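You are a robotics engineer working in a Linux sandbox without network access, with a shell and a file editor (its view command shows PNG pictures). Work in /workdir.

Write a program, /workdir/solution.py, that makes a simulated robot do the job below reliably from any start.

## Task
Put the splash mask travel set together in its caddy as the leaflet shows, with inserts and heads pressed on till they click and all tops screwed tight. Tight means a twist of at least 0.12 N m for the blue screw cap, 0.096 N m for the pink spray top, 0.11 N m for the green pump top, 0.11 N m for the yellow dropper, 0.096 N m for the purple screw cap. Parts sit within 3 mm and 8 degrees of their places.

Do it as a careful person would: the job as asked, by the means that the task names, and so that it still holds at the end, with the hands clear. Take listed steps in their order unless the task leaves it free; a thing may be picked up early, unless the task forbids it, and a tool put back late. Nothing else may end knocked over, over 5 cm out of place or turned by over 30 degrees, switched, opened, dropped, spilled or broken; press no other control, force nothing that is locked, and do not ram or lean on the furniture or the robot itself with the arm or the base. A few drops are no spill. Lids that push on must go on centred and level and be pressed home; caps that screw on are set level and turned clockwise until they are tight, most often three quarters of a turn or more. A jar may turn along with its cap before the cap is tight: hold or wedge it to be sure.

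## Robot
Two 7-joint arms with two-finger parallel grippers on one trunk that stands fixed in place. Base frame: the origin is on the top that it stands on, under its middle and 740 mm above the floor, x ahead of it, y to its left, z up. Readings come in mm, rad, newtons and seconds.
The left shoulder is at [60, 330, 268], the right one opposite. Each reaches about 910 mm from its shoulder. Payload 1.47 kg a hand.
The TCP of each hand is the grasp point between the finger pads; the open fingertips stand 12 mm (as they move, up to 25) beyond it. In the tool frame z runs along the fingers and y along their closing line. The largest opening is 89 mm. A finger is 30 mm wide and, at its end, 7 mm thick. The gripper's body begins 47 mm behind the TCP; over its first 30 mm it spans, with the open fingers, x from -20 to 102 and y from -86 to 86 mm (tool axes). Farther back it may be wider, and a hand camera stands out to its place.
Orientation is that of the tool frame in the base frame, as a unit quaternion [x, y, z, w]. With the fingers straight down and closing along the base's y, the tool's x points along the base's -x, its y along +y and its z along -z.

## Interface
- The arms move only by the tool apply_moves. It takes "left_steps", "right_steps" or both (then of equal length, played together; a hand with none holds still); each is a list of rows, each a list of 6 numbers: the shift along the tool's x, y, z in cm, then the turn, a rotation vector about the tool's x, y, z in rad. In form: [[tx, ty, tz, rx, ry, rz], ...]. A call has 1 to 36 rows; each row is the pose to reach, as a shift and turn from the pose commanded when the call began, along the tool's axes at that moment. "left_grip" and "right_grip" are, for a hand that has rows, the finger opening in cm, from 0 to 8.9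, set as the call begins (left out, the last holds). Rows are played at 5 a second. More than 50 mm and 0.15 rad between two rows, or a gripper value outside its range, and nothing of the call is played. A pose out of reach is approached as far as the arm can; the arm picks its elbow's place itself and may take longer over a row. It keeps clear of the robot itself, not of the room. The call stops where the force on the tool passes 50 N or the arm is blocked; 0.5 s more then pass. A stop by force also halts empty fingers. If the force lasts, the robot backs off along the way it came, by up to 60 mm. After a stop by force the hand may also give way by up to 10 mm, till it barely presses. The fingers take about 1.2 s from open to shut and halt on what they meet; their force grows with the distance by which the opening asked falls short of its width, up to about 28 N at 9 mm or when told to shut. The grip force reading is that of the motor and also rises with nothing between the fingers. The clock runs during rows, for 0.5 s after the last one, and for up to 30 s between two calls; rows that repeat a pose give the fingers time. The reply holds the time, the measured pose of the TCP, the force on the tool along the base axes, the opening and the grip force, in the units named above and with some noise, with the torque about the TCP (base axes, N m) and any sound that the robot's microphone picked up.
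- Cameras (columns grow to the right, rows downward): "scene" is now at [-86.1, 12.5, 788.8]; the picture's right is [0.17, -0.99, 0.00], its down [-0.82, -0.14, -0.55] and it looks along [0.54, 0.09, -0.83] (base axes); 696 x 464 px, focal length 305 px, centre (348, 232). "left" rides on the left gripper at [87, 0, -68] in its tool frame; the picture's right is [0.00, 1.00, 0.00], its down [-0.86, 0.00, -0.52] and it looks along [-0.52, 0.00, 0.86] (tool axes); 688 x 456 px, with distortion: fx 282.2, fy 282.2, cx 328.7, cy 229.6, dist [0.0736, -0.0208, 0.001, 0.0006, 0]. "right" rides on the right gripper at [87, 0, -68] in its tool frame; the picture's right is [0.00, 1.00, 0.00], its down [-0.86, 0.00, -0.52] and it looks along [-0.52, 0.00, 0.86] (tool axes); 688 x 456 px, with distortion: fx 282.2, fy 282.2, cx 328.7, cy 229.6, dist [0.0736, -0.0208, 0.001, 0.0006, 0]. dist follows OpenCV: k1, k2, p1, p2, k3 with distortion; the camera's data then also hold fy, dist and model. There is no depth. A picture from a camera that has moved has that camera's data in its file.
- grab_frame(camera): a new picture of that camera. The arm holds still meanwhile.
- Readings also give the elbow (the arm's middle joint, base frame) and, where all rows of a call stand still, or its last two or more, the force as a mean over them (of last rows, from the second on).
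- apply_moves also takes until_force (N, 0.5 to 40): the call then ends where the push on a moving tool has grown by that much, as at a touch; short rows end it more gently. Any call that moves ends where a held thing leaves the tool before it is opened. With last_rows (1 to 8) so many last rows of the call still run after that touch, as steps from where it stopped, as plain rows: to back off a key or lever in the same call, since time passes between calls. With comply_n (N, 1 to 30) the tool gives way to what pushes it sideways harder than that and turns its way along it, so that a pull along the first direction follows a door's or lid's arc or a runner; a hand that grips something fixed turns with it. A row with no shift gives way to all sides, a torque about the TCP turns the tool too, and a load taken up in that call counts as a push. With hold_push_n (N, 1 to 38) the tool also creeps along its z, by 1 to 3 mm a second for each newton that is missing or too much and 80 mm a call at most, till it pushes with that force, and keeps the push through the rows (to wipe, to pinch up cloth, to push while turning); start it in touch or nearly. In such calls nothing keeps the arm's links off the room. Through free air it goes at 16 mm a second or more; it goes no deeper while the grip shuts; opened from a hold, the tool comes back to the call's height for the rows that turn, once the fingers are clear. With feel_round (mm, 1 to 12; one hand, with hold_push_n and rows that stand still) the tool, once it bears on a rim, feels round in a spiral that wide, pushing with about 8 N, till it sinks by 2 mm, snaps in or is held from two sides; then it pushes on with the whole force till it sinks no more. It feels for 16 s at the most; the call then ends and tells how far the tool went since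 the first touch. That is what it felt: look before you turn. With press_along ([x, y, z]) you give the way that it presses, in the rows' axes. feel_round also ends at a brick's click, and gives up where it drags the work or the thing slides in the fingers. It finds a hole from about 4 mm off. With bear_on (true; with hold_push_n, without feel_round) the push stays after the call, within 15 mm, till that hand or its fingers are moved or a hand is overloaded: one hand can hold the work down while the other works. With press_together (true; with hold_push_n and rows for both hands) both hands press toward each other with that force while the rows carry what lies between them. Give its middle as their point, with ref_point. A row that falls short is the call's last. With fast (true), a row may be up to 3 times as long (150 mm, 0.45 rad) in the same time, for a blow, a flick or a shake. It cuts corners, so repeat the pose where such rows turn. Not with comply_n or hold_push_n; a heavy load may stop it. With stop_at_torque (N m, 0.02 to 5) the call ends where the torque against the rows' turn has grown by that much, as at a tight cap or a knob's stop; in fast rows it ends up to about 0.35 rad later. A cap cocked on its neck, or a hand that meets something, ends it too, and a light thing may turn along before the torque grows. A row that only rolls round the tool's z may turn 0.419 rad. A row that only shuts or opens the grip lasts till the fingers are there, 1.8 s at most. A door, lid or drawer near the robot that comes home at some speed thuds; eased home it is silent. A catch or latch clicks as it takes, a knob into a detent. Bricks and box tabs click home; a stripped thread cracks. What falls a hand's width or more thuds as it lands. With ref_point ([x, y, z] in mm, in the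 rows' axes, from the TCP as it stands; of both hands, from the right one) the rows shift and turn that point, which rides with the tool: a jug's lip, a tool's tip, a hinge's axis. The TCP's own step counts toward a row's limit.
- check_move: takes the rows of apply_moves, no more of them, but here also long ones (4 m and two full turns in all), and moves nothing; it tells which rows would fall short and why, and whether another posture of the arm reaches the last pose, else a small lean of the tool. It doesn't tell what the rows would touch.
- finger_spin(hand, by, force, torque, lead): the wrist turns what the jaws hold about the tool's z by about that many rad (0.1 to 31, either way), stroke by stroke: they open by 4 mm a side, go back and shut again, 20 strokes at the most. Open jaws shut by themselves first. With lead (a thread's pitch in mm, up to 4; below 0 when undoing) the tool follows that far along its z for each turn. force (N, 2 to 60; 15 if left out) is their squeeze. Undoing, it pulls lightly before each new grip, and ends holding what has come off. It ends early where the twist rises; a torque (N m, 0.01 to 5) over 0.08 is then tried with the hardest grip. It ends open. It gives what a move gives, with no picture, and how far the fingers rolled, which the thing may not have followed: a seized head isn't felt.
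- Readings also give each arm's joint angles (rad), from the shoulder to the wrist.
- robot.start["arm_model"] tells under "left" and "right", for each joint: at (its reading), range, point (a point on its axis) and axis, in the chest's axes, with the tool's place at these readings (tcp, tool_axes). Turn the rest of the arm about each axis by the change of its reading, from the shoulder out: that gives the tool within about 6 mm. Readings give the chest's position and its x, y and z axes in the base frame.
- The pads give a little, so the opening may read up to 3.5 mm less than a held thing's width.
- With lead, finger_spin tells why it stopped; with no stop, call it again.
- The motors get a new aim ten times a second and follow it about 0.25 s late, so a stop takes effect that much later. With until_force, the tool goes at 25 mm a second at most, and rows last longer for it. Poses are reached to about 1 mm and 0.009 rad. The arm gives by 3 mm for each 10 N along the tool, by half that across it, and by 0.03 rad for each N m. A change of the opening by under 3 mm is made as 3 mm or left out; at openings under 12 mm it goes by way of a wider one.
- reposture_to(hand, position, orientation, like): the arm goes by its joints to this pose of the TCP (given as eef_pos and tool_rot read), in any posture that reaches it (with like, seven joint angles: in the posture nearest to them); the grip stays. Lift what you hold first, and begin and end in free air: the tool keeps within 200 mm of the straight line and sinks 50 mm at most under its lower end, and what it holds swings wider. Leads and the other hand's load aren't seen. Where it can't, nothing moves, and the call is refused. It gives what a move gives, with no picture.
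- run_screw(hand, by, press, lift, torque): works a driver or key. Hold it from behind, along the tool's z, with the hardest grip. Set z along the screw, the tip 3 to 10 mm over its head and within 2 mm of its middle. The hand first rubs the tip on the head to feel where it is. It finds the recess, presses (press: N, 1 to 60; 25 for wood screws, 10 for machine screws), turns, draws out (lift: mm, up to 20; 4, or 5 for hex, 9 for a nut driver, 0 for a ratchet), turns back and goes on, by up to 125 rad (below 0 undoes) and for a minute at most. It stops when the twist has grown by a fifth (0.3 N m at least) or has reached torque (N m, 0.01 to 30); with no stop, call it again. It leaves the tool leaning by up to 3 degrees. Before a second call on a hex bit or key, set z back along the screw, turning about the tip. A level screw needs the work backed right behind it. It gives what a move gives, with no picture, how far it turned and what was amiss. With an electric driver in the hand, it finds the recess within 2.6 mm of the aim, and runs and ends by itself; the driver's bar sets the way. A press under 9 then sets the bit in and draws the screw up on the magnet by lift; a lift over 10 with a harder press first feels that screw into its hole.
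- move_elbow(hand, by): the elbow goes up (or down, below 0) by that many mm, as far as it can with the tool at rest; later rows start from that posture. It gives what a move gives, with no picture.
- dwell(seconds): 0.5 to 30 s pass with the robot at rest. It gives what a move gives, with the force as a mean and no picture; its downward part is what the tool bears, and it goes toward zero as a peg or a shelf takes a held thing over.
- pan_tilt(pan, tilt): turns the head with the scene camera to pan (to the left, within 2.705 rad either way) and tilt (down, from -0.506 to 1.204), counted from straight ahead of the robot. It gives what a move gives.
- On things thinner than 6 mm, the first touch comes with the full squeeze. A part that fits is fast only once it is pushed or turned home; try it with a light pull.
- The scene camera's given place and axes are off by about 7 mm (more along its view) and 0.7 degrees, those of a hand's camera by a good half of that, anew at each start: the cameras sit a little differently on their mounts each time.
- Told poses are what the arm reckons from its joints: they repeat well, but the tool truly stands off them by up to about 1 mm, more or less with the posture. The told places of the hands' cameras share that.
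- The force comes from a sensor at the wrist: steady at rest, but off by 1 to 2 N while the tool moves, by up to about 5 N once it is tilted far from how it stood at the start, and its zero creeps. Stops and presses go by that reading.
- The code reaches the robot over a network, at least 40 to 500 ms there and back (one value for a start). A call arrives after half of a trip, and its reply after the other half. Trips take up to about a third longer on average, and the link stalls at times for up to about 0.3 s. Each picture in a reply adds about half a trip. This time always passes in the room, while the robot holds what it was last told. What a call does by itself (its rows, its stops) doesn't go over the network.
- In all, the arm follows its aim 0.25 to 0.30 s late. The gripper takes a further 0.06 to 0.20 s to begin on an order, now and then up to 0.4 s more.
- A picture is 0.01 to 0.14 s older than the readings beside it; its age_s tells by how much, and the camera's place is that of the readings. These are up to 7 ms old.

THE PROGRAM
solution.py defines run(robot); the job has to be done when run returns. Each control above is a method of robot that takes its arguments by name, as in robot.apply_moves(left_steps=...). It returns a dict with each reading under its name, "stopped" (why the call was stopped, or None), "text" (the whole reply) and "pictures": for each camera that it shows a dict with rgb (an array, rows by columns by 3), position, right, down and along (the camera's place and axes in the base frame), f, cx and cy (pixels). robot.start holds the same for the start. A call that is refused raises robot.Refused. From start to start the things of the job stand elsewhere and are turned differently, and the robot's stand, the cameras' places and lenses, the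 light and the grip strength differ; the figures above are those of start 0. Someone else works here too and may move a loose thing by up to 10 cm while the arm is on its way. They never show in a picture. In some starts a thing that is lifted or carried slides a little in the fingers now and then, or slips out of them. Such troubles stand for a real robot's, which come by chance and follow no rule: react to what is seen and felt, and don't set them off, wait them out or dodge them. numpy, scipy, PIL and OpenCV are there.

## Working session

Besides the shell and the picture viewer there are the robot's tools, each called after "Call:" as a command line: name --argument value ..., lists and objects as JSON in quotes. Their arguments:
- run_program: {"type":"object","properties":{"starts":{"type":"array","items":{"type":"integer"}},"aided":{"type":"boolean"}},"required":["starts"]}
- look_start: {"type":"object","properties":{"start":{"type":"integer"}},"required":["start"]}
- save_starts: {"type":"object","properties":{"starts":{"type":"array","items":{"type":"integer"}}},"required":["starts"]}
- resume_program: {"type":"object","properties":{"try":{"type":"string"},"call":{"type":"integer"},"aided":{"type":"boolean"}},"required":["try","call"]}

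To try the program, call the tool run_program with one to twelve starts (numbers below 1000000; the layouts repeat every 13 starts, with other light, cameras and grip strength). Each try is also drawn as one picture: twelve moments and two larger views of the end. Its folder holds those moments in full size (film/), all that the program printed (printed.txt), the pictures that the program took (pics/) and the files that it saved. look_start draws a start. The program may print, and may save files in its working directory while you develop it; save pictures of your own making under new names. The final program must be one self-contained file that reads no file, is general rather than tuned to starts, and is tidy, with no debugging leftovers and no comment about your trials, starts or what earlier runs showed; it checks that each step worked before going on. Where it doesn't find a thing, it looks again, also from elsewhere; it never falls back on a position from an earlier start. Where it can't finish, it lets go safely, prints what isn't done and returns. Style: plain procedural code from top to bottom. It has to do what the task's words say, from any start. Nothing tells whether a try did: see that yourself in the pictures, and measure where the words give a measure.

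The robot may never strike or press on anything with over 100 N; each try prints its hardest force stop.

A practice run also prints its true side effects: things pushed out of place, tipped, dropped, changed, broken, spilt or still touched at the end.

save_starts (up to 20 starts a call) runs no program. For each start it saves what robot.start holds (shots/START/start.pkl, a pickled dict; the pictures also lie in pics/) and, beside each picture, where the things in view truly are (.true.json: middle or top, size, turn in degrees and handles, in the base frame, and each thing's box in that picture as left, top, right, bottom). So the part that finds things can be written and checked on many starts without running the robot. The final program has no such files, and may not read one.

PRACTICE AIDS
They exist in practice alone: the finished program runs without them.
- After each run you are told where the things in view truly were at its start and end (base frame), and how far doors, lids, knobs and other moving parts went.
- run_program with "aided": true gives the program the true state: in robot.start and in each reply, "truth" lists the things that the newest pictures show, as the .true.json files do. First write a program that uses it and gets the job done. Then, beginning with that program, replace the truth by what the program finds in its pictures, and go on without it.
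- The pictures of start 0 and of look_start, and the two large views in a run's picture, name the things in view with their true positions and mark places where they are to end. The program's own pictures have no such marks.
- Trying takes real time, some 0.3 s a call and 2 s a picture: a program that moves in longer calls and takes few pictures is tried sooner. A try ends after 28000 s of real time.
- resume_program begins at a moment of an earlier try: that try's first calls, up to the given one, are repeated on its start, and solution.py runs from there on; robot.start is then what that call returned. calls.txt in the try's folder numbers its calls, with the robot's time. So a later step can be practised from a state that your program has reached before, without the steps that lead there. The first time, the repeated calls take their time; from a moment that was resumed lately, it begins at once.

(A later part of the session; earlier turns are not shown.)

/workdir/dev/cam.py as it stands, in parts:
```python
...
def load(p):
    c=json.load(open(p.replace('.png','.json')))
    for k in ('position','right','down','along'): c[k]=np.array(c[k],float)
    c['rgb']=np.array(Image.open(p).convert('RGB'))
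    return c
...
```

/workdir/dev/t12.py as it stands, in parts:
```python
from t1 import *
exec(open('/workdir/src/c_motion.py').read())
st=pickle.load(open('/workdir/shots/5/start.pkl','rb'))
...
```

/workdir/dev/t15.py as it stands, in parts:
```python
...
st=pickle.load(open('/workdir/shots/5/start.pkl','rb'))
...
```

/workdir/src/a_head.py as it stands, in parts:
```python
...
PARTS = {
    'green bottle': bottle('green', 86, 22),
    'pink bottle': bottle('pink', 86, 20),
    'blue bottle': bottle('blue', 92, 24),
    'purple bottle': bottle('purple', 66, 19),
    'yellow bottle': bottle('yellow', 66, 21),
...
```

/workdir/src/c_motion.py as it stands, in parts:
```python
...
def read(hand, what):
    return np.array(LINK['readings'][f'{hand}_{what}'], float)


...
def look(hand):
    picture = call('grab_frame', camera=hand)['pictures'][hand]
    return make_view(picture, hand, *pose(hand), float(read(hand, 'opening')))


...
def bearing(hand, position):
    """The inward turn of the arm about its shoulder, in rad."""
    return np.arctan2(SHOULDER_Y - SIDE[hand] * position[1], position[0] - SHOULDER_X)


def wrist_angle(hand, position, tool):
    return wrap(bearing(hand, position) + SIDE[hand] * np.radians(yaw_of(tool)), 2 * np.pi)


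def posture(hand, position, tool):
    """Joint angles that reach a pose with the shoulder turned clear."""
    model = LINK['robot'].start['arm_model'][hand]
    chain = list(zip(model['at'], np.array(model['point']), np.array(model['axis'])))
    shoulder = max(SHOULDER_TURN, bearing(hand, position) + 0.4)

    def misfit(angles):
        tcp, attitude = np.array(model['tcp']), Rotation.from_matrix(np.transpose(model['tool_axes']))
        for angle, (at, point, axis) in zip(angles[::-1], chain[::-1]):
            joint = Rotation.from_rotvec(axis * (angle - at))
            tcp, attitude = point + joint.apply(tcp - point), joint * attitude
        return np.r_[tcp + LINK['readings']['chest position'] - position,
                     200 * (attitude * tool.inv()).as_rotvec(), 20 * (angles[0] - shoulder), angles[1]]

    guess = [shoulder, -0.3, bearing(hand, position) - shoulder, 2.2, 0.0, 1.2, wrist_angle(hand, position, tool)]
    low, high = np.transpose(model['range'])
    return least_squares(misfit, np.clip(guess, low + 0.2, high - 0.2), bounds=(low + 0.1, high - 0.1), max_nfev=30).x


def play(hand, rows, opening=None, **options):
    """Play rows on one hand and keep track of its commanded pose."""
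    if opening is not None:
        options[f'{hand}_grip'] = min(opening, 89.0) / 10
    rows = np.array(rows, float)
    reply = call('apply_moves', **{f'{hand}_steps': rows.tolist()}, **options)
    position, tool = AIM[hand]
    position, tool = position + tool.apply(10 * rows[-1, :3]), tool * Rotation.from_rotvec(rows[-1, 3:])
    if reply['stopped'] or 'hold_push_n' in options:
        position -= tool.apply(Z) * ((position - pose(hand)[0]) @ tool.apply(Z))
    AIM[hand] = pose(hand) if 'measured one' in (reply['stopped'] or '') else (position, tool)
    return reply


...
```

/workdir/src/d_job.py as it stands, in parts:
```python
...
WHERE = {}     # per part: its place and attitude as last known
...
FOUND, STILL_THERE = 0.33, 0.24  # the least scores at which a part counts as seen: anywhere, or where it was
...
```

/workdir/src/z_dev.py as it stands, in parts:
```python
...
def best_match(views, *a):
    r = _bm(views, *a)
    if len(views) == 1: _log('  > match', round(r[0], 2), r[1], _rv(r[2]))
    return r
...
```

```bash
cd /workdir && cat src/d_job.py
```

```text
# ---------------------------------------------------------------- what is where

CADDY = {}     # per hand: the caddy's (x, y, yaw) as that arm reckons it
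WHERE = {}     # per part: its place and attitude as last known
FIXTURES = []  # points on the upper edges of the caddy and the rack
LEAFLET = np.array([(LEAFLET_FOOT - 0.62 * z, y, z) for y in range(-300, 300, 10) for z in range(0, 270, 10)])
FOUND, STILL_THERE = 0.33, 0.24  # the least scores at which a part counts as seen: anywhere, or where it was


def survey(reach):
    """Pictures of the whole work area from both hands, that far ahead of the robot."""
    views = []
    for hand in SIDE:
        for y in (110.0, 270.0, 400.0):
            travel(hand, [reach, SIDE[hand] * y, 280.0], down(180))
            views.append(look(hand))
        park(hand)
    return views


def calibrate(hand, caddy, views):
    """Circle the caddy with one hand, to learn its camera's mount and the caddy's exact place."""
    views = [view for view in views if view['hand'] == hand and steep(view, np.r_[caddy[:2], CADDY_TOP])]
    for height in (180.0, 210.0):
        for yaw, back in ((180, 20), (270, 70), (90, 0), (SIDE[hand] * 10, 45)):
            tool = down(yaw)
            travel(hand, np.r_[caddy[:2], height] - tool.apply([back, 0, 0]), tool)
            views.append(look(hand))
        MOUNT[hand] = np.zeros(8)
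        CADDY[hand], agreement = fit_caddy(views, caddy, True)
        if agreement > 0.75:
            measure_white(views, CADDY[hand])
            break
    park(hand)
    return agreement > 0.75


def find_everything():
    """Find the caddy and the parts. Tells whether the caddy was found."""
    views = []
    for hand in SIDE:
        set_opening(hand, 89)
        park(hand)
    for reach in (440.0, 540.0, 360.0):
        views += survey(reach)
        caddy, score = find_caddy(views)
        if score > 0.55 and all(calibrate(hand, caddy, views) for hand in SIDE):
            break
    else:
        return False
    caddy = CADDY['left']
    pockets = [complex(*pocket) + rounded_box(POCKET_HALF, POCKET_HALF, 1)[0] for pocket in POCKETS.values()]
    FIXTURES.append(on_caddy(caddy, np.concatenate([rounded_box(*CADDY_HALF, CADDY_CORNER)[0]] + pockets), CADDY_TOP))
    for view in views:
        view['maps'].clear()
    for name, part in PARTS.items():
        score, place, attitude = search(views, part, caddy)
        if score > FOUND:
            WHERE[name] = place, attitude
            if part['rest'] > MAT_TOP:
                FIXTURES.append(on_caddy([*place[:2], caddy[2]], rounded_box(31, 31, 3)[0], RACK_TOP))
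    return True


def nearer_hand(place):
    return 'left' if place[1] > CADDY['left'][1] else 'right'


def surface(part):
    return np.vstack(part['body'] + part['other'] + part['sunk'] + part['marks'])


def obstacles(name=None):
    """Surface points of everything on the mat but that part."""
    return np.vstack([place + attitude.apply(surface(PARTS[other]))
                      for other, (place, attitude) in WHERE.items() if other != name] + FIXTURES)


def tcp_over(part):
    """How far the TCP is above the origin of a part that it holds by the top."""
    return Z * (part['grip'] + fingertip(part['width']))


def safe_height(name=None):
    """A TCP height at which the hand, with that part in it, clears everything."""
    below = tcp_over(PARTS[name])[2] + PARTS[name]['hang'] if name else 25.0
    return obstacles(name)[:, 2].max() + 18 + below


def tilt_of(attitude):
    return np.degrees(np.arccos(np.clip(attitude.apply(Z)[2], -1, 1)))


def look_round(hand, spot):
    """Views of a spot from four sides."""
    views = []
    for side in (-135, -45, 45, 135):
        tool = down(180 + side - SIDE[hand] * np.degrees(bearing(hand, spot)))
        position = np.r_[spot[:2], max(safe_height(), 165.0)] + tool.apply(40 * X)
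        travel(hand, np.maximum(position, [LEAFLET_FOOT + 40, -np.inf, 0]), tool)
        views.append(look(hand))
    return views


def look_again(name):
    """Search everywhere for a part that has been moved or has fallen. Tells whether it was found."""
    part = PARTS[name]
    known = [place + attitude.apply(piece) for other, (place, attitude) in WHERE.items()
             for piece in PARTS[other]['body'] + PARTS[other]['other']]
    for hand in SIDE:
        park(hand)
        set_opening(hand, 89)
    views = [dict(view, known=known) for view in survey(380.0) + survey(520.0)]
    for spot in candidates(views, part, np.arange(MAT_TOP + 6, 125, 8))[:4]:
        hand = nearer_hand(spot)
        park(OTHER[hand])
        views = [dict(view, known=known) for view in look_round(hand, spot)]
        score, place, attitude = fit_any_way(views, part, spot)
        if score > FOUND:
            levels = np.r_[part['rest'], part['seat'], part['hang'] + np.array([MAT_TOP, CADDY_TOP, RACK_TOP])]
            level = levels[np.abs(levels - place[2]).argmin()]
            if tilt_of(attitude) < 8 and abs(level - place[2]) < 5:
                place, attitude = np.r_[place[:2], level], turn(Z * yaw_of(attitude))
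            WHERE[name] = place, attitude
            return True
    return False


# ---------------------------------------------------------------- choosing a grip

# A grip is the fingertips' place and the tool's attitude in the part's frame, and the width between the fingers.

def top_grips(part):
    """The grips in which a part can be fitted."""
    return [(Z * part['grip'], down(yaw), part['width'])
            for yaw in range(0, 360, {0: 30, 4: 90}.get(part['turns'], 180))]


def by_the_top(grip):
    return tilt_of(grip[1]) > 179


def low_grips(part):
    """Grips on the lower end of a part, which leave its top free for the other hand."""
    points = surface(part)
    points = points[points[:, 2] < part['hold']]
    middle, grips = np.r_[points[:, :2].mean(0), part['hold']], []
    for roll in range(0, 360, 90 if part['turns'] > 1 else 15):
        for pitch in (68, 90, 112, 180):
            lean = turn(Z * roll) * turn(Y * pitch)
            tips = middle + lean.apply([{90: 15, 180: 0}.get(pitch, 17), 0, -6 * (pitch < 180)])
            grips += [(tips, lean * down(yaw), np.ptp(points @ lean.apply(Y))) for yaw in (0, 180)]
    return grips


def grip_pose(name, grip, back=0.0):
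    """The TCP's pose for a grip on a part, drawn back along the fingers by so much."""
    (place, attitude), (tips, grasp, width) = WHERE[name], grip
    tool = attitude * grasp
    return place + attitude.apply(tips) - tool.apply(Z) * (fingertip(width) + back), tool


def gripper_boxes(opening):
    """The gripper as boxes that reach backward: how far behind the fingertips, least x, most x, most |y|."""
    gap = opening / 2
    return ((-1, -15, 15, gap + 10), (34, -17, 17, gap + 20), (44, -19, 19, gap + 34),
            (66, -38, 38, 62), (66, 0, 102, 45))


def clearance(points, position, tool, opening):
    """The sideways room round the gripper as it comes along its fingers to that pose."""
    x, y, z = tool.inv().apply(points - position).T
    return min(np.hypot(np.maximum(np.maximum(back - x, x - front), 0),
                        np.maximum(np.abs(y) - side, 0))[fingertip(opening) - z > behind].min(initial=99.0)
               for behind, back, front, side in gripper_boxes(opening))


def ease(hand, position, tool):
    """How well a pose from above suits the arm: little turning, and the wrist far from its limits."""
    strain = max(abs(wrist_angle(hand, position, tool)) - 2.3, 0)
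    return -abs(yaw_of(tool)) / 200 - abs(wrap(yaw_of(tool) - yaw_of(AIM[hand][1]))) / 500 - 30 * strain


def choose_grip(hand, name):
    """The grip with the most room for a part on the table; by its top, unless it leans too far for that."""
    part, (place, attitude) = PARTS[name], WHERE[name]
    points = np.vstack([obstacles(name), LEAFLET])
    floor = (place + attitude.apply(surface(part)))[:, 2].min()

    def worth(grip):
        position, tool = grip_pose(name, grip)
        corners = position + tool.apply([(x, y * (grip[2] / 2 + 10), 25) for x in (-15, 15) for y in (-1, 1)])
        lean, askew = 180 - tilt_of(tool), abs(wrap(tilt_of(grip[1]), 90))
        return (min(clearance(points, position, tool, grip[2] + 14), 10) + ease(hand, position, tool)
                - 2 * max(floor - corners[:, 2].min() - 2, 0) - lean / 10 - max(lean - 35, 0) - askew / 6)

    return max(top_grips(part) if tilt_of(attitude) < 40 else low_grips(part), key=worth)


# ---------------------------------------------------------------- picking a part up

MEETING = np.array([400.0, 0.0, 290.0])  # where one hand passes a part to the other
EMPTY = 1.5  # shut fingers that read a smaller opening hold nothing


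def holding(hand, width):
    return abs(read(hand, 'opening') - width) < min(3.5, 0.6 * width)


def locate(views, name, shape, span):
    """Correct a part's pose by the views. Tells whether the last of them shows it within span of where it was."""
    place, attitude = WHERE[name]
    standing = tilt_of(attitude) < 0.01
    attitudes = [attitude] + (upright_attitudes(shape) if standing and span > 10 else [])
    score, place, attitude = best_match(views[-1:], shape, place, attitudes, span)
    if score > STILL_THERE:
        spread = [5, 5, 0, 0, 0, 10 * (shape['turns'] > 0)] if standing else [2, 2, 1, 2, 2, 2]
        WHERE[name] = refine(views, shape, place, attitude, spread)
    return score > STILL_THERE


def close_on(hand, name, grip, views):
    """Come up to a part along the fingers, look at it from close by and grip it. Gives the grip as it came out."""
    part, (tips, grasp, width) = PARTS[name], grip
    clear = ((tips - surface(part)) @ grasp.apply(Z)).max() + 3
    set_opening(hand, width + 14)
    if advance(hand, grip_pose(name, grip, clear + 5)[0]) > 2:
        return None
    if tilt_of(WHERE[name][1]) > 0.01:
        shape, span = whole(part), 3
    else:
        shape, span = (RACK_SLOT, 7.5) if name == 'spatula' else (part, 1.5)
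    if not locate(views + [look(hand)], name, shape, span):
        return None
    move(hand, *grip_pose(name, grip, clear))
    target, tool = grip_pose(name, grip)
    if advance(hand, target) > (2.5 if by_the_top(grip) else 7):
        return None
    unload(hand)
    set_opening(hand, 0)
    if not holding(hand, width):
        set_opening(hand, width + 14)
        return None
    return tips - grasp.apply(Z) * ((target - pose(hand)[0]) @ tool.apply(Z)), grasp, width


def pick(hand, name):
    """Look at a part from above, take it and lift it. Gives the grip on it, or None."""
    part, (place, attitude) = PARTS[name], WHERE[name]
    tool = down(yaw_of(grip_pose(name, choose_grip(hand, name))[1]) + 180)
    position = np.r_[place[:2], safe_height()] - tool.apply(CAMERA_AHEAD * X)
    travel(hand, np.maximum(position, [LEAFLET_FOOT - 20, -np.inf, 0]), tool)
    if read(hand, 'opening') < part['width'] + 30:
        set_opening(hand, part['width'] + 36)
    views = [look(hand)]
    if tilt_of(attitude) < 0.01 and not locate(views, name, part, 18):
        return None
    grip = choose_grip(hand, name)
    position, tool = grip_pose(name, grip)
    travel(hand, above(position, tool, safe_height()), tool)
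    grip = close_on(hand, name, grip, views)
    move(hand, above(*AIM[hand], safe_height(name if grip else None)))
    return grip


def choose_take(taker, name, grip):
    """The top grip for a part that the other hand holds out: clear of that hand, and across it where that fits."""
    position, tool = pose(OTHER[taker])
    boxes = [np.mgrid[back:front:9j, -side:side:9j, -behind - 15:25 - behind:3j].reshape(3, -1).T
             for behind, back, front, side in gripper_boxes(grip[2])[1:]]
    points = position + tool.apply(np.vstack(boxes))
    square = abs(wrap(tilt_of(grip[1]), 90)) < 1

    def worth(take):
        place, attitude = grip_pose(name, take)
        across = abs(attitude.apply(X) @ tool.apply(Y))
        strain = max(abs(posture(taker, place, attitude)[6]) - 2.3, 0)
        return min(clearance(points, place, attitude, take[2] + 14), 5) + (2 if square else -2) * across - 10 * strain

    return max(top_grips(PARTS[name]), key=worth)


def hand_over(giver, name, grip):
    """Hold a fallen part out for the other hand to take by its top. Gives the hand that then has it, and its grip."""
    taker, part, (tips, grasp, width) = OTHER[giver], PARTS[name], grip
    levels = [turn(X * SIDE[giver] * 90) * turn(Z * SIDE[giver] * roll) for roll in (-90, 90)]
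    if holding(giver, width):
        carry(giver, MEETING + Y * SIDE[giver] * 20, min(levels, key=lambda tool: round(tilt_of(tool * grasp.inv()))))
    if not holding(giver, width):
        return giver, grip
    position, tool = pose(giver)
    attitude = tool * grasp.inv()
    WHERE[name] = position + tool.apply(Z) * fingertip(width) - attitude.apply(tips), attitude
    take = choose_take(taker, name, grip)
    position, tool = grip_pose(name, take, surface(part)[:, 2].max() - part['grip'] + 80)
    travel(taker, position - tool.apply(40 * X), tool)
    views = [look(taker)]
    move(taker, position)
    take = close_on(taker, name, take, views) if locate(views, name, whole(part), 4.5) else None
    keeper, empty = (taker, giver) if take else (giver, taker)
    set_opening(empty, read(empty, 'opening') + 16)
    back_off(empty, 100)
    park(empty)
    travel(keeper, MEETING, down(180))
    return keeper, take or grip


def let_go(hand, width):
    unload(hand)
    set_opening(hand, width + 8)
    move(hand, above(*AIM[hand], safe_height()))


def put_down(hand, name, position, tool):
    """Set a held part down gently where it was taken."""
    carry(hand, above(position, tool, safe_height(name)), tool)
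    advance(hand, above(position, tool, MAT_TOP + 25))
    let_go(hand, read(hand, 'opening'))


# ---------------------------------------------------------------- fitting a part

# Sideways steps with which to feel for a mouth, as complex numbers.
NUDGES = [radius * np.exp(2j * np.pi * (step + radius) / count)
          for radius, count in ((1.2, 5), (2.4, 9)) for step in range(count)]
# Per way of fitting: how far above its seat a part first bears, and how much higher still it counts as in.
PROUD, SLACK = {'stand': 0, 'press': 2, 'screw': 4}, {'stand': 16, 'press': 3.3, 'screw': 5}


def goal_of(hand, part):
    return on_caddy(CADDY[hand], complex(*part['spot']), float(part['seat']))


def fitting_tool(hand, name, grip):
    """The hand's attitude for fitting a part: wound up for a screw top, else with room to spare."""
    part = PARTS[name]
    position = goal_of(hand, part) + tcp_over(part)
    if part['how'] == 'screw':
        return down(180 + np.degrees(2.6 - SIDE[hand] * bearing(hand, position)))
    yaw = CADDY[hand][2] + (part.get('heading', 0) + yaw_of(grip[1]) + 180 if part['turns'] else 0)
    tools, points = [down(yaw + spin) for spin in range(0, 360, 360 // (part['turns'] or 4))], obstacles(name)
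    return max(tools, key=lambda tool: min(clearance(points, position, tool, part['width'] + 8), 4)
               + ease(hand, position, tool))


def lower(hand, part, target):
    """Bring the held part down until the TCP is at target, feeling round where it is caught on the way.

    Tells whether it got there.
    """
    slack, nudges, middle = SLACK[part['how']], list(NUDGES), target
    move(hand, np.r_[target[:2], part['mouth'] + part['hang'] + slack + 4] + tcp_over(part))
    left = advance(hand, target - 3 * Z) - 3
    while left > slack and nudges and holding(hand, part['width']):
        nudge = nudges.pop(0)
        target = middle + [nudge.real, nudge.imag, 0]
        rise(hand, target[2] + left + 2.5)
        move(hand, target + Z * (left + 2.5))
        before, left = left, advance(hand, target - 3 * Z) - 3
        if left < before - 4:
            nudges, middle = list(NUDGES), target
    return left <= slack and holding(hand, part['width'])


def press_home(hand):
    for push in (15, 22, 29, 36):
        if not LINK['clicked']:
            play(hand, [STILL] * 5, hold_push_n=push)
    return LINK['clicked']


def screw_tight(hand, part):
    """Turn the top clockwise, stroke by stroke, until it holds well over the twist asked for."""
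    turned, stroke, near, preload = 0.0, 0.0, 0, 1.5
    idle, (axis, tool) = read(hand, 'torque')[2], AIM[hand]
    while turned < 17 and holding(hand, part['width']):
        if stroke > 5.1:
            height = pose(hand)[0][2]
            move(hand, np.r_[AIM[hand][0][:2], height])
            set_opening(hand, part['width'] + 8)
            play(hand, [[0, 0, 0, 0, 0, -stroke * (i + 1) / 14] for i in range(14)])
            move(hand, np.r_[axis[:2], height], tool)
            set_opening(hand, 0)
            stroke = 0.0
        before = pose(hand)[1]
        if near:
            reply = play(hand, [[0, 0, 0.002, 0, 0, 0.05]] * 2)
        else:
            count = int(min(13, np.ceil((5.2 - stroke) / 0.2), max(1, (8.7 - turned) // 0.2) if turned < 8.5 else 13))
            angles = np.arange(1, count + 1) * (0.2 if turned < 8.5 else 0.1)
            rows = [[0, 0, (preload + angle * 2.7 / 6.28) / 10, 0, 0, angle] for angle in angles]
            reply, preload = play(hand, rows, stop_at_torque=0.08), 0.0
        done = (before.inv() * pose(hand)[1]).as_rotvec()[2]
        turned, stroke = turned + done, stroke + done
        twist = read(hand, 'torque')[2] - idle
        if near and twist > 1.45 * part['tight']:
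            if turned < 5:  # tight too soon, so it sits askew: undo it
                play(hand, [[0, 0, -0.2 * share, 0, 0, -stroke * share] for share in np.arange(1, 27) / 26])
            return turned >= 5
        near = 5 if reply['stopped'] and not near else (near if twist > 0.05 else max(near - 1, 0))
    return False


def fit_part(hand, name, grip):
    """Carry the held part to its place, fit it and let go. Tells whether it is fitted; if not, the hand stays shut."""
    part = PARTS[name]
    goal, width = goal_of(hand, part), part['width']
    if holding(hand, width):
        carry(hand, np.r_[goal[:2], safe_height(name)], fitting_tool(hand, name, grip))
    if not holding(hand, width):
        return False
    LINK['clicked'] = False
    target = goal + tcp_over(part) + Z * (6 if name == 'pink hood' else PROUD[part['how']])
    placed = lower(hand, part, target)
    if part['how'] != 'stand' and read(hand, 'opening') < EMPTY:  # it slipped out right over its place
        let_go(hand, width + 6)
        placed = advance(hand, target) < 2.5
        set_opening(hand, 0)
    if not (placed and holding(hand, width)
            and (part['how'] == 'stand' or (press_home(hand) if part['how'] == 'press' else screw_tight(hand, part)))):
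        rise(hand, safe_height(name))
        return False
    WHERE[name] = goal, turn(Z * (CADDY[hand][2] + part.get('heading', 0)))
    let_go(hand, width)
    return True


def do_part(name):
    """Put one part in its place, finding it anew whenever a step fails. Tells whether it is there."""
    part = PARTS[name]
    for _ in range(6):
        if name not in WHERE and not look_again(name):
            continue
        place, attitude = WHERE[name]
        hand = nearer_hand(place)
        if part['how'] == 'stand' and tilt_of(attitude) < 8 and np.linalg.norm(place - goal_of(hand, part)) < 5:
            return True
        park(OTHER[hand])
        grip = pick(hand, name)
        if grip:
            taken_at = grip_pose(name, grip)
            if not by_the_top(grip):
                hand, grip = hand_over(hand, name, grip)
            if by_the_top(grip) and fit_part(hand, name, grip):
                if part['how'] != 'stand' or best_match([look(hand)], part, WHERE[name][0], [WHERE[name][1]], 6)[0] > STILL_THERE:
                    return True
            elif read(hand, 'opening') > EMPTY:
                put_down(hand, name, *taken_at)
        del WHERE[name]
    return False


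def run(robot):
    LINK.update(robot=robot, readings=robot.start, clicked=False)
    AIM.update({hand: pose(hand) for hand in SIDE})
    to_do = list(PARTS)
    if find_everything():
        while to_do and do_part(to_do[0]):
            to_do.pop(0)
    for hand in SIDE:
        park(hand)
    print('Not done: ' + ', '.join(to_do) if to_do else 'The travel set is put together.')
```

```bash
cd /workdir && cat dev/t15.py && cat dev/ev.py && cat dev/x_drop.py && nproc
```

```text
import os; os.chdir('/tmp')
import pickle,sys
sys.path.insert(0,'/workdir/dev')
for f in 'a_head b_vision c_motion d_job'.split(): exec(open(f'/workdir/src/{f}.py').read())
np.set_printoptions(precision=2,suppress=True,linewidth=170)
TRUE={'green bottle':(503,-220),'pink bottle':(383,-280),'blue bottle':(503,-150),'purple bottle':(383,-210),'yellow bottle':(383,-140),'purple ball insert':(405,326),'yellow wiper':(405,274),'blue reducer':(405,222),
'green pump top':(341,274),'pink spray top':(341,222),'purple screw cap':(508,270),'yellow dropper':(341,326),'blue screw cap':(508,210),'white pump head':(514.75,390),'pink hood':(508,330),'spatula':(407,382),'funnel':(341,382)}
st=pickle.load(open('/workdir/shots/5/start.pkl','rb'))
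class R: start=st
LINK.update(robot=R,readings=dict(st))
def setup(dy=0):
    WHERE.clear(); FIXTURES.clear(); caddy=np.array([443,40+dy,0.]); CADDY.update(left=caddy,right=caddy)
    FIXTURES.append(on_caddy(caddy, rounded_box(*CADDY_HALF, CADDY_CORNER)[0], CADDY_TOP))
    for n,p in PARTS.items():
        WHERE[n]=np.array([TRUE[n][0],TRUE[n][1]+dy,p['rest']]),turn(Z*{'spatula':90,'white pump head':-90}.get(n,0))
        if p['rest']>8: FIXTURES.append(on_caddy([*WHERE[n][0][:2],0], rounded_box(31,31,3)[0], RACK_TOP))
    for h in SIDE: AIM[h]=(np.zeros(3),down(180))
if __name__=='__main__':
    setup()
    for n,p in PARTS.items():
        h=nearer_hand(WHERE[n][0]); g=choose_grip(h,n); pos,t=grip_pose(n,g); AIM[h]=pos,t; f=fitting_tool(h,n,g); goal=goal_of(h,p)
        print('%-19s'%n,h,'take %.0f room %.1f'%((yaw_of(t)+180)%360,clearance(np.vstack([obstacles(n),LEAFLET]),pos,t,g[2]+14)),'fit %.0f room %.1f'%((yaw_of(f)+180)%360,clearance(obstacles(n),goal+tcp_over(p),f,g[2]+8)), sorted({round(x[2],1) for x in low_grips(p)}))
        WHERE[n]=goal,turn(Z*p.get('heading',0)); AIM[h]=goal,f
    # handover postures
    for giver in SIDE:
        taker=OTHER[giver]; n='blue screw cap'; part=PARTS[n]
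        for grip in low_grips(part)[:8]:
            tips,grasp,width=grip
            levels = [turn(X * SIDE[giver] * 90) * turn(Z * SIDE[giver] * roll) for roll in (-90, 90)]
            tool=min(levels, key=lambda tool: round(tilt_of(tool * grasp.inv()))); position=MEETING + Y * SIDE[giver] * 20
            LINK['readings'][giver+'_eef_pos']=position; LINK['readings'][giver+'_tool_rot']=tool.as_quat()
            att=tool*grasp.inv(); WHERE[n]=position + tool.apply(Z) * fingertip(width) - att.apply(tips), att
            take=choose_take(taker,n,grip); p,t=grip_pose(n,take,100)
            print(giver,'pitch %.0f'%(180-tilt_of(grasp)),'cam',tool.apply(X)[2].round(),posture(giver,position,tool),'| taker x',t.apply(X),p.round(),posture(taker,p-t.apply(40*X),t))
import sys,re,glob
for d in sorted(glob.glob(f'/workdir/runs/{sys.argv[1]}_start*')):
    L=open(d+'/log.txt').read().split('\n'); print('##',d.split('/')[-1], 'minj1',min(float(m[1]) for l in L if (m:=re.search(r'j1 (\S+)',l))))
    cur=None; n={}; last=''
    for i,l in enumerate(L):
        if l.startswith('====='): cur=l[6:]
        if '> descend' in l: n[cur]=n.get(cur,0)+1
        if re.match(r'\d+ [\d.]+ ',l): last=l
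        if l.startswith('EV'):
            if 'SLID' in l and 'hold_push' in last: continue
            print('  ',cur,'|',re.sub(r'array|\s+(?=\s)|\.0\b','',l)[3:150])
        elif re.search(r'leant|left the tool|blocked|thud|crack|Traceback|lower False|, None\)|False\)',l) and 'search' not in l: print('  ',cur,'|',l[:50],l[50:][-110:])
    print('   descends',{k:v for k,v in n.items() if v!=2})
import pickle as _pk
_R = {}; _TR = []
_look = look
def look(hand):
    r = call('grab_frame', camera=hand); _TR.append((_S['n'], hand, float(read(hand, 'opening')), r.get('truth'))); _pk.dump(_TR, open('truth.pkl', 'wb'))
    return make_view(r['pictures'][hand], hand, *pose(hand), float(read(hand, 'opening')))
_fp = fit_part
def fit_part(hand, name, yaw):
    if 'rng' not in _R:
        _R['rng'] = np.random.default_rng(int(abs(CADDY['left'][0])*1e4) % 10000)
    rng = _R['rng']; part = PARTS[name]
    if 'bottle' in name and rng.random() > 0.3: return _fp(hand, name, yaw)
    a = AIM[hand][0].copy(); b = np.r_[goal_of(hand, part)[:2], a[2]]; f = rng.uniform(0, 1); d = (b-a)/np.linalg.norm(b-a)
    p = a + (b-a)*f - d*20
    travel(hand, p, AIM[hand][1]); move(hand, p + d*min(80, np.linalg.norm(b-p)), opening=part['width']+14)
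    call('dwell', seconds=2.5); travel(hand, np.r_[p[0]-20, p[1], 300.], down(180)); look(hand)
    t = _S['T'].get(_NAMES.get(name, name)); _log('DROP', name, 'f%.2f' % f, 'at', (p+d*20)[:2].round(), '->', t)
    WHERE.pop(name); return True
_run2 = run
def run(robot):
    _run2(robot)
    for r in (400., 540.): survey(r)
    for n, t in _S['T'].items(): _log('END', n, t['centre'], 'tilt', t['tilt'], 'yaw', t['yaw'])
2
```

View /workdir/start0/pics/000_scene.png

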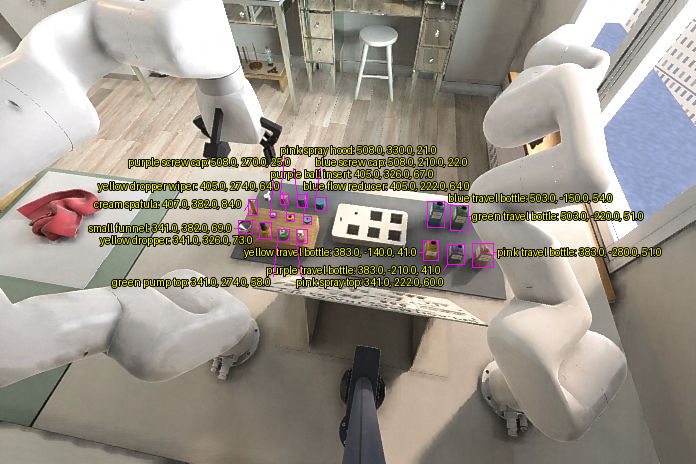

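```bash
cd /workdir && python3 - <<'E'
p='src/c_motion.py'; s=open(p).read()
old=s[s.index("    guess = [shoulder, -0.3"):s.index("def play(")]
new='''    (low, high), fits = np.transpose(model['range']), []
    for roll in (wrist_angle(hand, position, tool), -2.2, 2.2):
        guess = np.clip([shoulder, -0.3, bearing(hand, position) - shoulder, 2.2, 0.0, 1.2, roll], low + 0.2, high - 0.2)
        fits.append(least_squares(misfit, guess, bounds=(low + 0.1, high - 0.1), max_nfev=30))
        if fits[-1].cost < 2:
            break
    return min(fits, key=lambda fit: fit.cost).x


'''
open(p,'w').write(s.replace(old,new))
p='src/d_job.py'; s=open(p).read()
s=s.replace("MEETING = np.array([400.0, 0.0, 290.0])","MEETING = np.array([430.0, 0.0, 270.0])")
open(p,'w').write(s)
E
time python3 dev/t15.py; python3 -c "
import pickle; st=pickle.load(open('/workdir/shots/5/start.pkl','rb')); print(st['arm_model']['left']['range'])"
```

```text
green bottle        right take 180 room 14.0 fit 180 room 90.4 [np.float64(34.0)]
pink bottle         right take 180 room 19.9 fit 180 room 10.0 [np.float64(34.0)]
blue bottle         right take 180 room 94.5 fit 180 room 14.0 [np.float64(34.0)]
purple bottle       right take 180 room 15.7 fit 180 room 26.0 [np.float64(34.0)]
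yellow bottle       right take 180 room 30.0 fit 180 room 11.5 [np.float64(34.0)]
purple ball insert  left take 210 room 6.7 fit 180 room 30.0 [np.float64(12.4)]
yellow wiper        left take 180 room 13.4 fit 180 room 29.0 [np.float64(14.4)]
blue reducer        left take 180 room 35.0 fit 180 room 99.0 [np.float64(17.2)]
green pump top      left take 120 room 15.7 fit 295 room 0.0 [np.float64(4.0)]
pink spray top      left take 180 room 41.8 fit 288 room 0.0 [np.float64(3.2)]
purple screw cap    left take 180 room 13.6 fit 293 room 0.0 [np.float64(26.6), np.float64(26.7)]
yellow dropper      left take 240 room 14.5 fit 288 room 0.0 [np.float64(5.5)]
blue screw cap      left take 180 room 29.0 fit 283 room 0.0 [np.float64(31.9), np.float64(32.0)]
white pump head     left take 270 room 20.0 fit 270 room 0.0 [np.float64(18.0)]
pink hood           left take 180 room 51.0 fit 180 room 0.0 [np.float64(22.8)]
spatula             left take 270 room 99.0 fit 180 room 0.0 [np.float64(3.4), np.float64(12.0)]
funnel              left take 180 room 99.0 fit 180 room 1.5 [np.float64(8.0)]
left pitch 68 cam 1.0 [ 1.1   0.06 -0.91  2.46  1.75  1.5  -2.5 ] | taker x [-0.    0.93 -0.37] [430.  49. 405.] [ 1.15  0.56 -0.54  0.76 -0.03  2.12 -0.94]
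left pitch 68 cam -1.0 [ 1.1   0.06 -0.91  2.46  1.75  1.5   0.64] | taker x [ 0.    0.93 -0.37] [430.  49. 405.] [ 1.15  0.56 -0.54  0.76 -0.03  2.12 -0.94]
left pitch 90 cam 1.0 [ 1.1   0.06 -0.91  2.46  1.75  1.5  -2.5 ] | taker x [ 0. -1.  0.] [430.   1. 412.] [ 1.19  0.25 -0.51  1.22  0.12  1.7   2.28]
left pitch 90 cam -1.0 [ 1.1   0.06 -0.91  2.46  1.75  1.5   0.64] | taker x [ 1. -0. -0.] [430.   1. 412.] [ 1.19  0.01 -0.4   1.5   0.    1.63  0.78]
left pitch 112 cam 1.0 [ 1.1   0.06 -0.91  2.46  1.75  1.5  -2.5 ] | taker x [-0.   -0.93 -0.37] [430. -46. 405.] [ 1.11 -0.14 -0.5   1.72  0.25  1.33  2.15]
left pitch 112 cam -1.0 [ 1.1   0.06 -0.91  2.46  1.75  1.5   0.64] | taker x [ 0.   -0.93 -0.37] [430. -46. 405.] [ 1.11 -0.14 -0.5   1.72  0.25  1.33  2.15]
left pitch 180 cam -1.0 [ 1.1   0.06 -0.91  2.46  1.75  1.5   0.64] | taker x [-1.  0. -0.] [ 430. -132.  270.] [ 0.85  0.27 -1.04  2.33  1.58  1.86  2.23]
left pitch 180 cam -1.0 [ 1.1   0.06 -0.91  2.46  1.75  1.5   0.64] | taker x [ 1.  0. -0.] [ 430. -132.  270.] [ 0.94 -0.19 -1.08  2.61  1.36  1.51 -0.93]
right pitch 68 cam 1.0 [ 1.1   0.06 -0.92  2.46  1.75  1.5  -2.5 ] | taker x [-0.   -0.93 -0.37] [430. -49. 405.] [ 1.15  0.56 -0.54  0.76 -0.03  2.12 -0.94]
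right pitch 68 cam -1.0 [ 1.1   0.06 -0.92  2.46  1.75  1.5   0.64] | taker x [ 0.   -0.93 -0.37] [430. -49. 405.] [ 1.15  0.56 -0.54  0.76 -0.03  2.12 -0.94]
right pitch 90 cam 1.0 [ 1.1   0.06 -0.92  2.46  1.75  1.5  -2.5 ] | taker x [0. 1. 0.] [430.  -1. 412.] [ 1.19  0.25 -0.51  1.22  0.12  1.69  2.28]
right pitch 90 cam -1.0 [ 1.1   0.06 -0.92  2.46  1.75  1.5   0.64] | taker x [ 1. -0.  0.] [430.  -1. 412.] [ 1.19  0.01 -0.4   1.5   0.    1.63  0.79]
right pitch 112 cam 1.0 [ 1.1   0.06 -0.92  2.46  1.75  1.5  -2.5 ] | taker x [-0.    0.93 -0.37] [430.  46. 405.] [ 1.11 -0.14 -0.5   1.72  0.25  1.33  2.15]
right pitch 112 cam -1.0 [ 1.1   0.06 -0.92  2.46  1.75  1.5   0.64] | taker x [ 0.    0.93 -0.37] [430.  46. 405.] [ 1.11 -0.14 -0.5   1.72  0.25  1.33  2.15]
right pitch 180 cam -1.0 [ 1.1   0.06 -0.92  2.46  1.75  1.5   0.64] | taker x [1. 0. 0.] [430. 132. 270.] [ 0.94 -0.19 -1.08  2.61  1.37  1.51 -0.93]
right pitch 180 cam -1.0 [ 1.1   0.06 -0.92  2.46  1.75  1.5   0.64] | taker x [-1. -0. -0.] [430. 132. 270.] [ 0.85  0.27 -1.04  2.33  1.58  1.86  2.23]
[[-3.05433, 3.05433], [-2.02458, 2.05949], [-3.05433, 3.05433], [-0.05236, 3.15905], [-3.05433, 3.05433], [-1.65806, 3.10669], [-3.05433, 3.05433]]
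real	0m6.559s
user	0m6.659s
sys	0m0.073s
```

```bash
cd /workdir && python3 - <<'E'
p='src/d_job.py'; s=open(p).read()
old="""                if part['how'] != 'stand' or best_match([look(hand)], part, WHERE[name][0], [WHERE[name][1]], 6)[0] > STILL_THERE:
                    return True
"""
new="""                if part['how'] != 'stand' or stands_there(hand, name):
                    return True
"""
assert old in s
s=s.replace(old,new)
s=s.replace('''def do_part(name):''','''def stands_there(hand, name):
    """Whether a picture shows the part where it was let go."""
    place, attitude = WHERE[name]
    return best_match([look(hand)], PARTS[name], place, [attitude], 6)[0] > STILL_THERE


def do_part(name):''')
open(p,'w').write(s)
E
sed -i "s/> descend/> advance/; s/if v!=2/if v!=3/" dev/ev.py; ./build.sh src/z_dev.py; awk 'length>120{print FILENAME": "FNR": "length}' src/[a-d]*.py
```

```text
1202 solution.py
src/b_vision.py: 266: 123
src/c_motion.py: 72: 121
```

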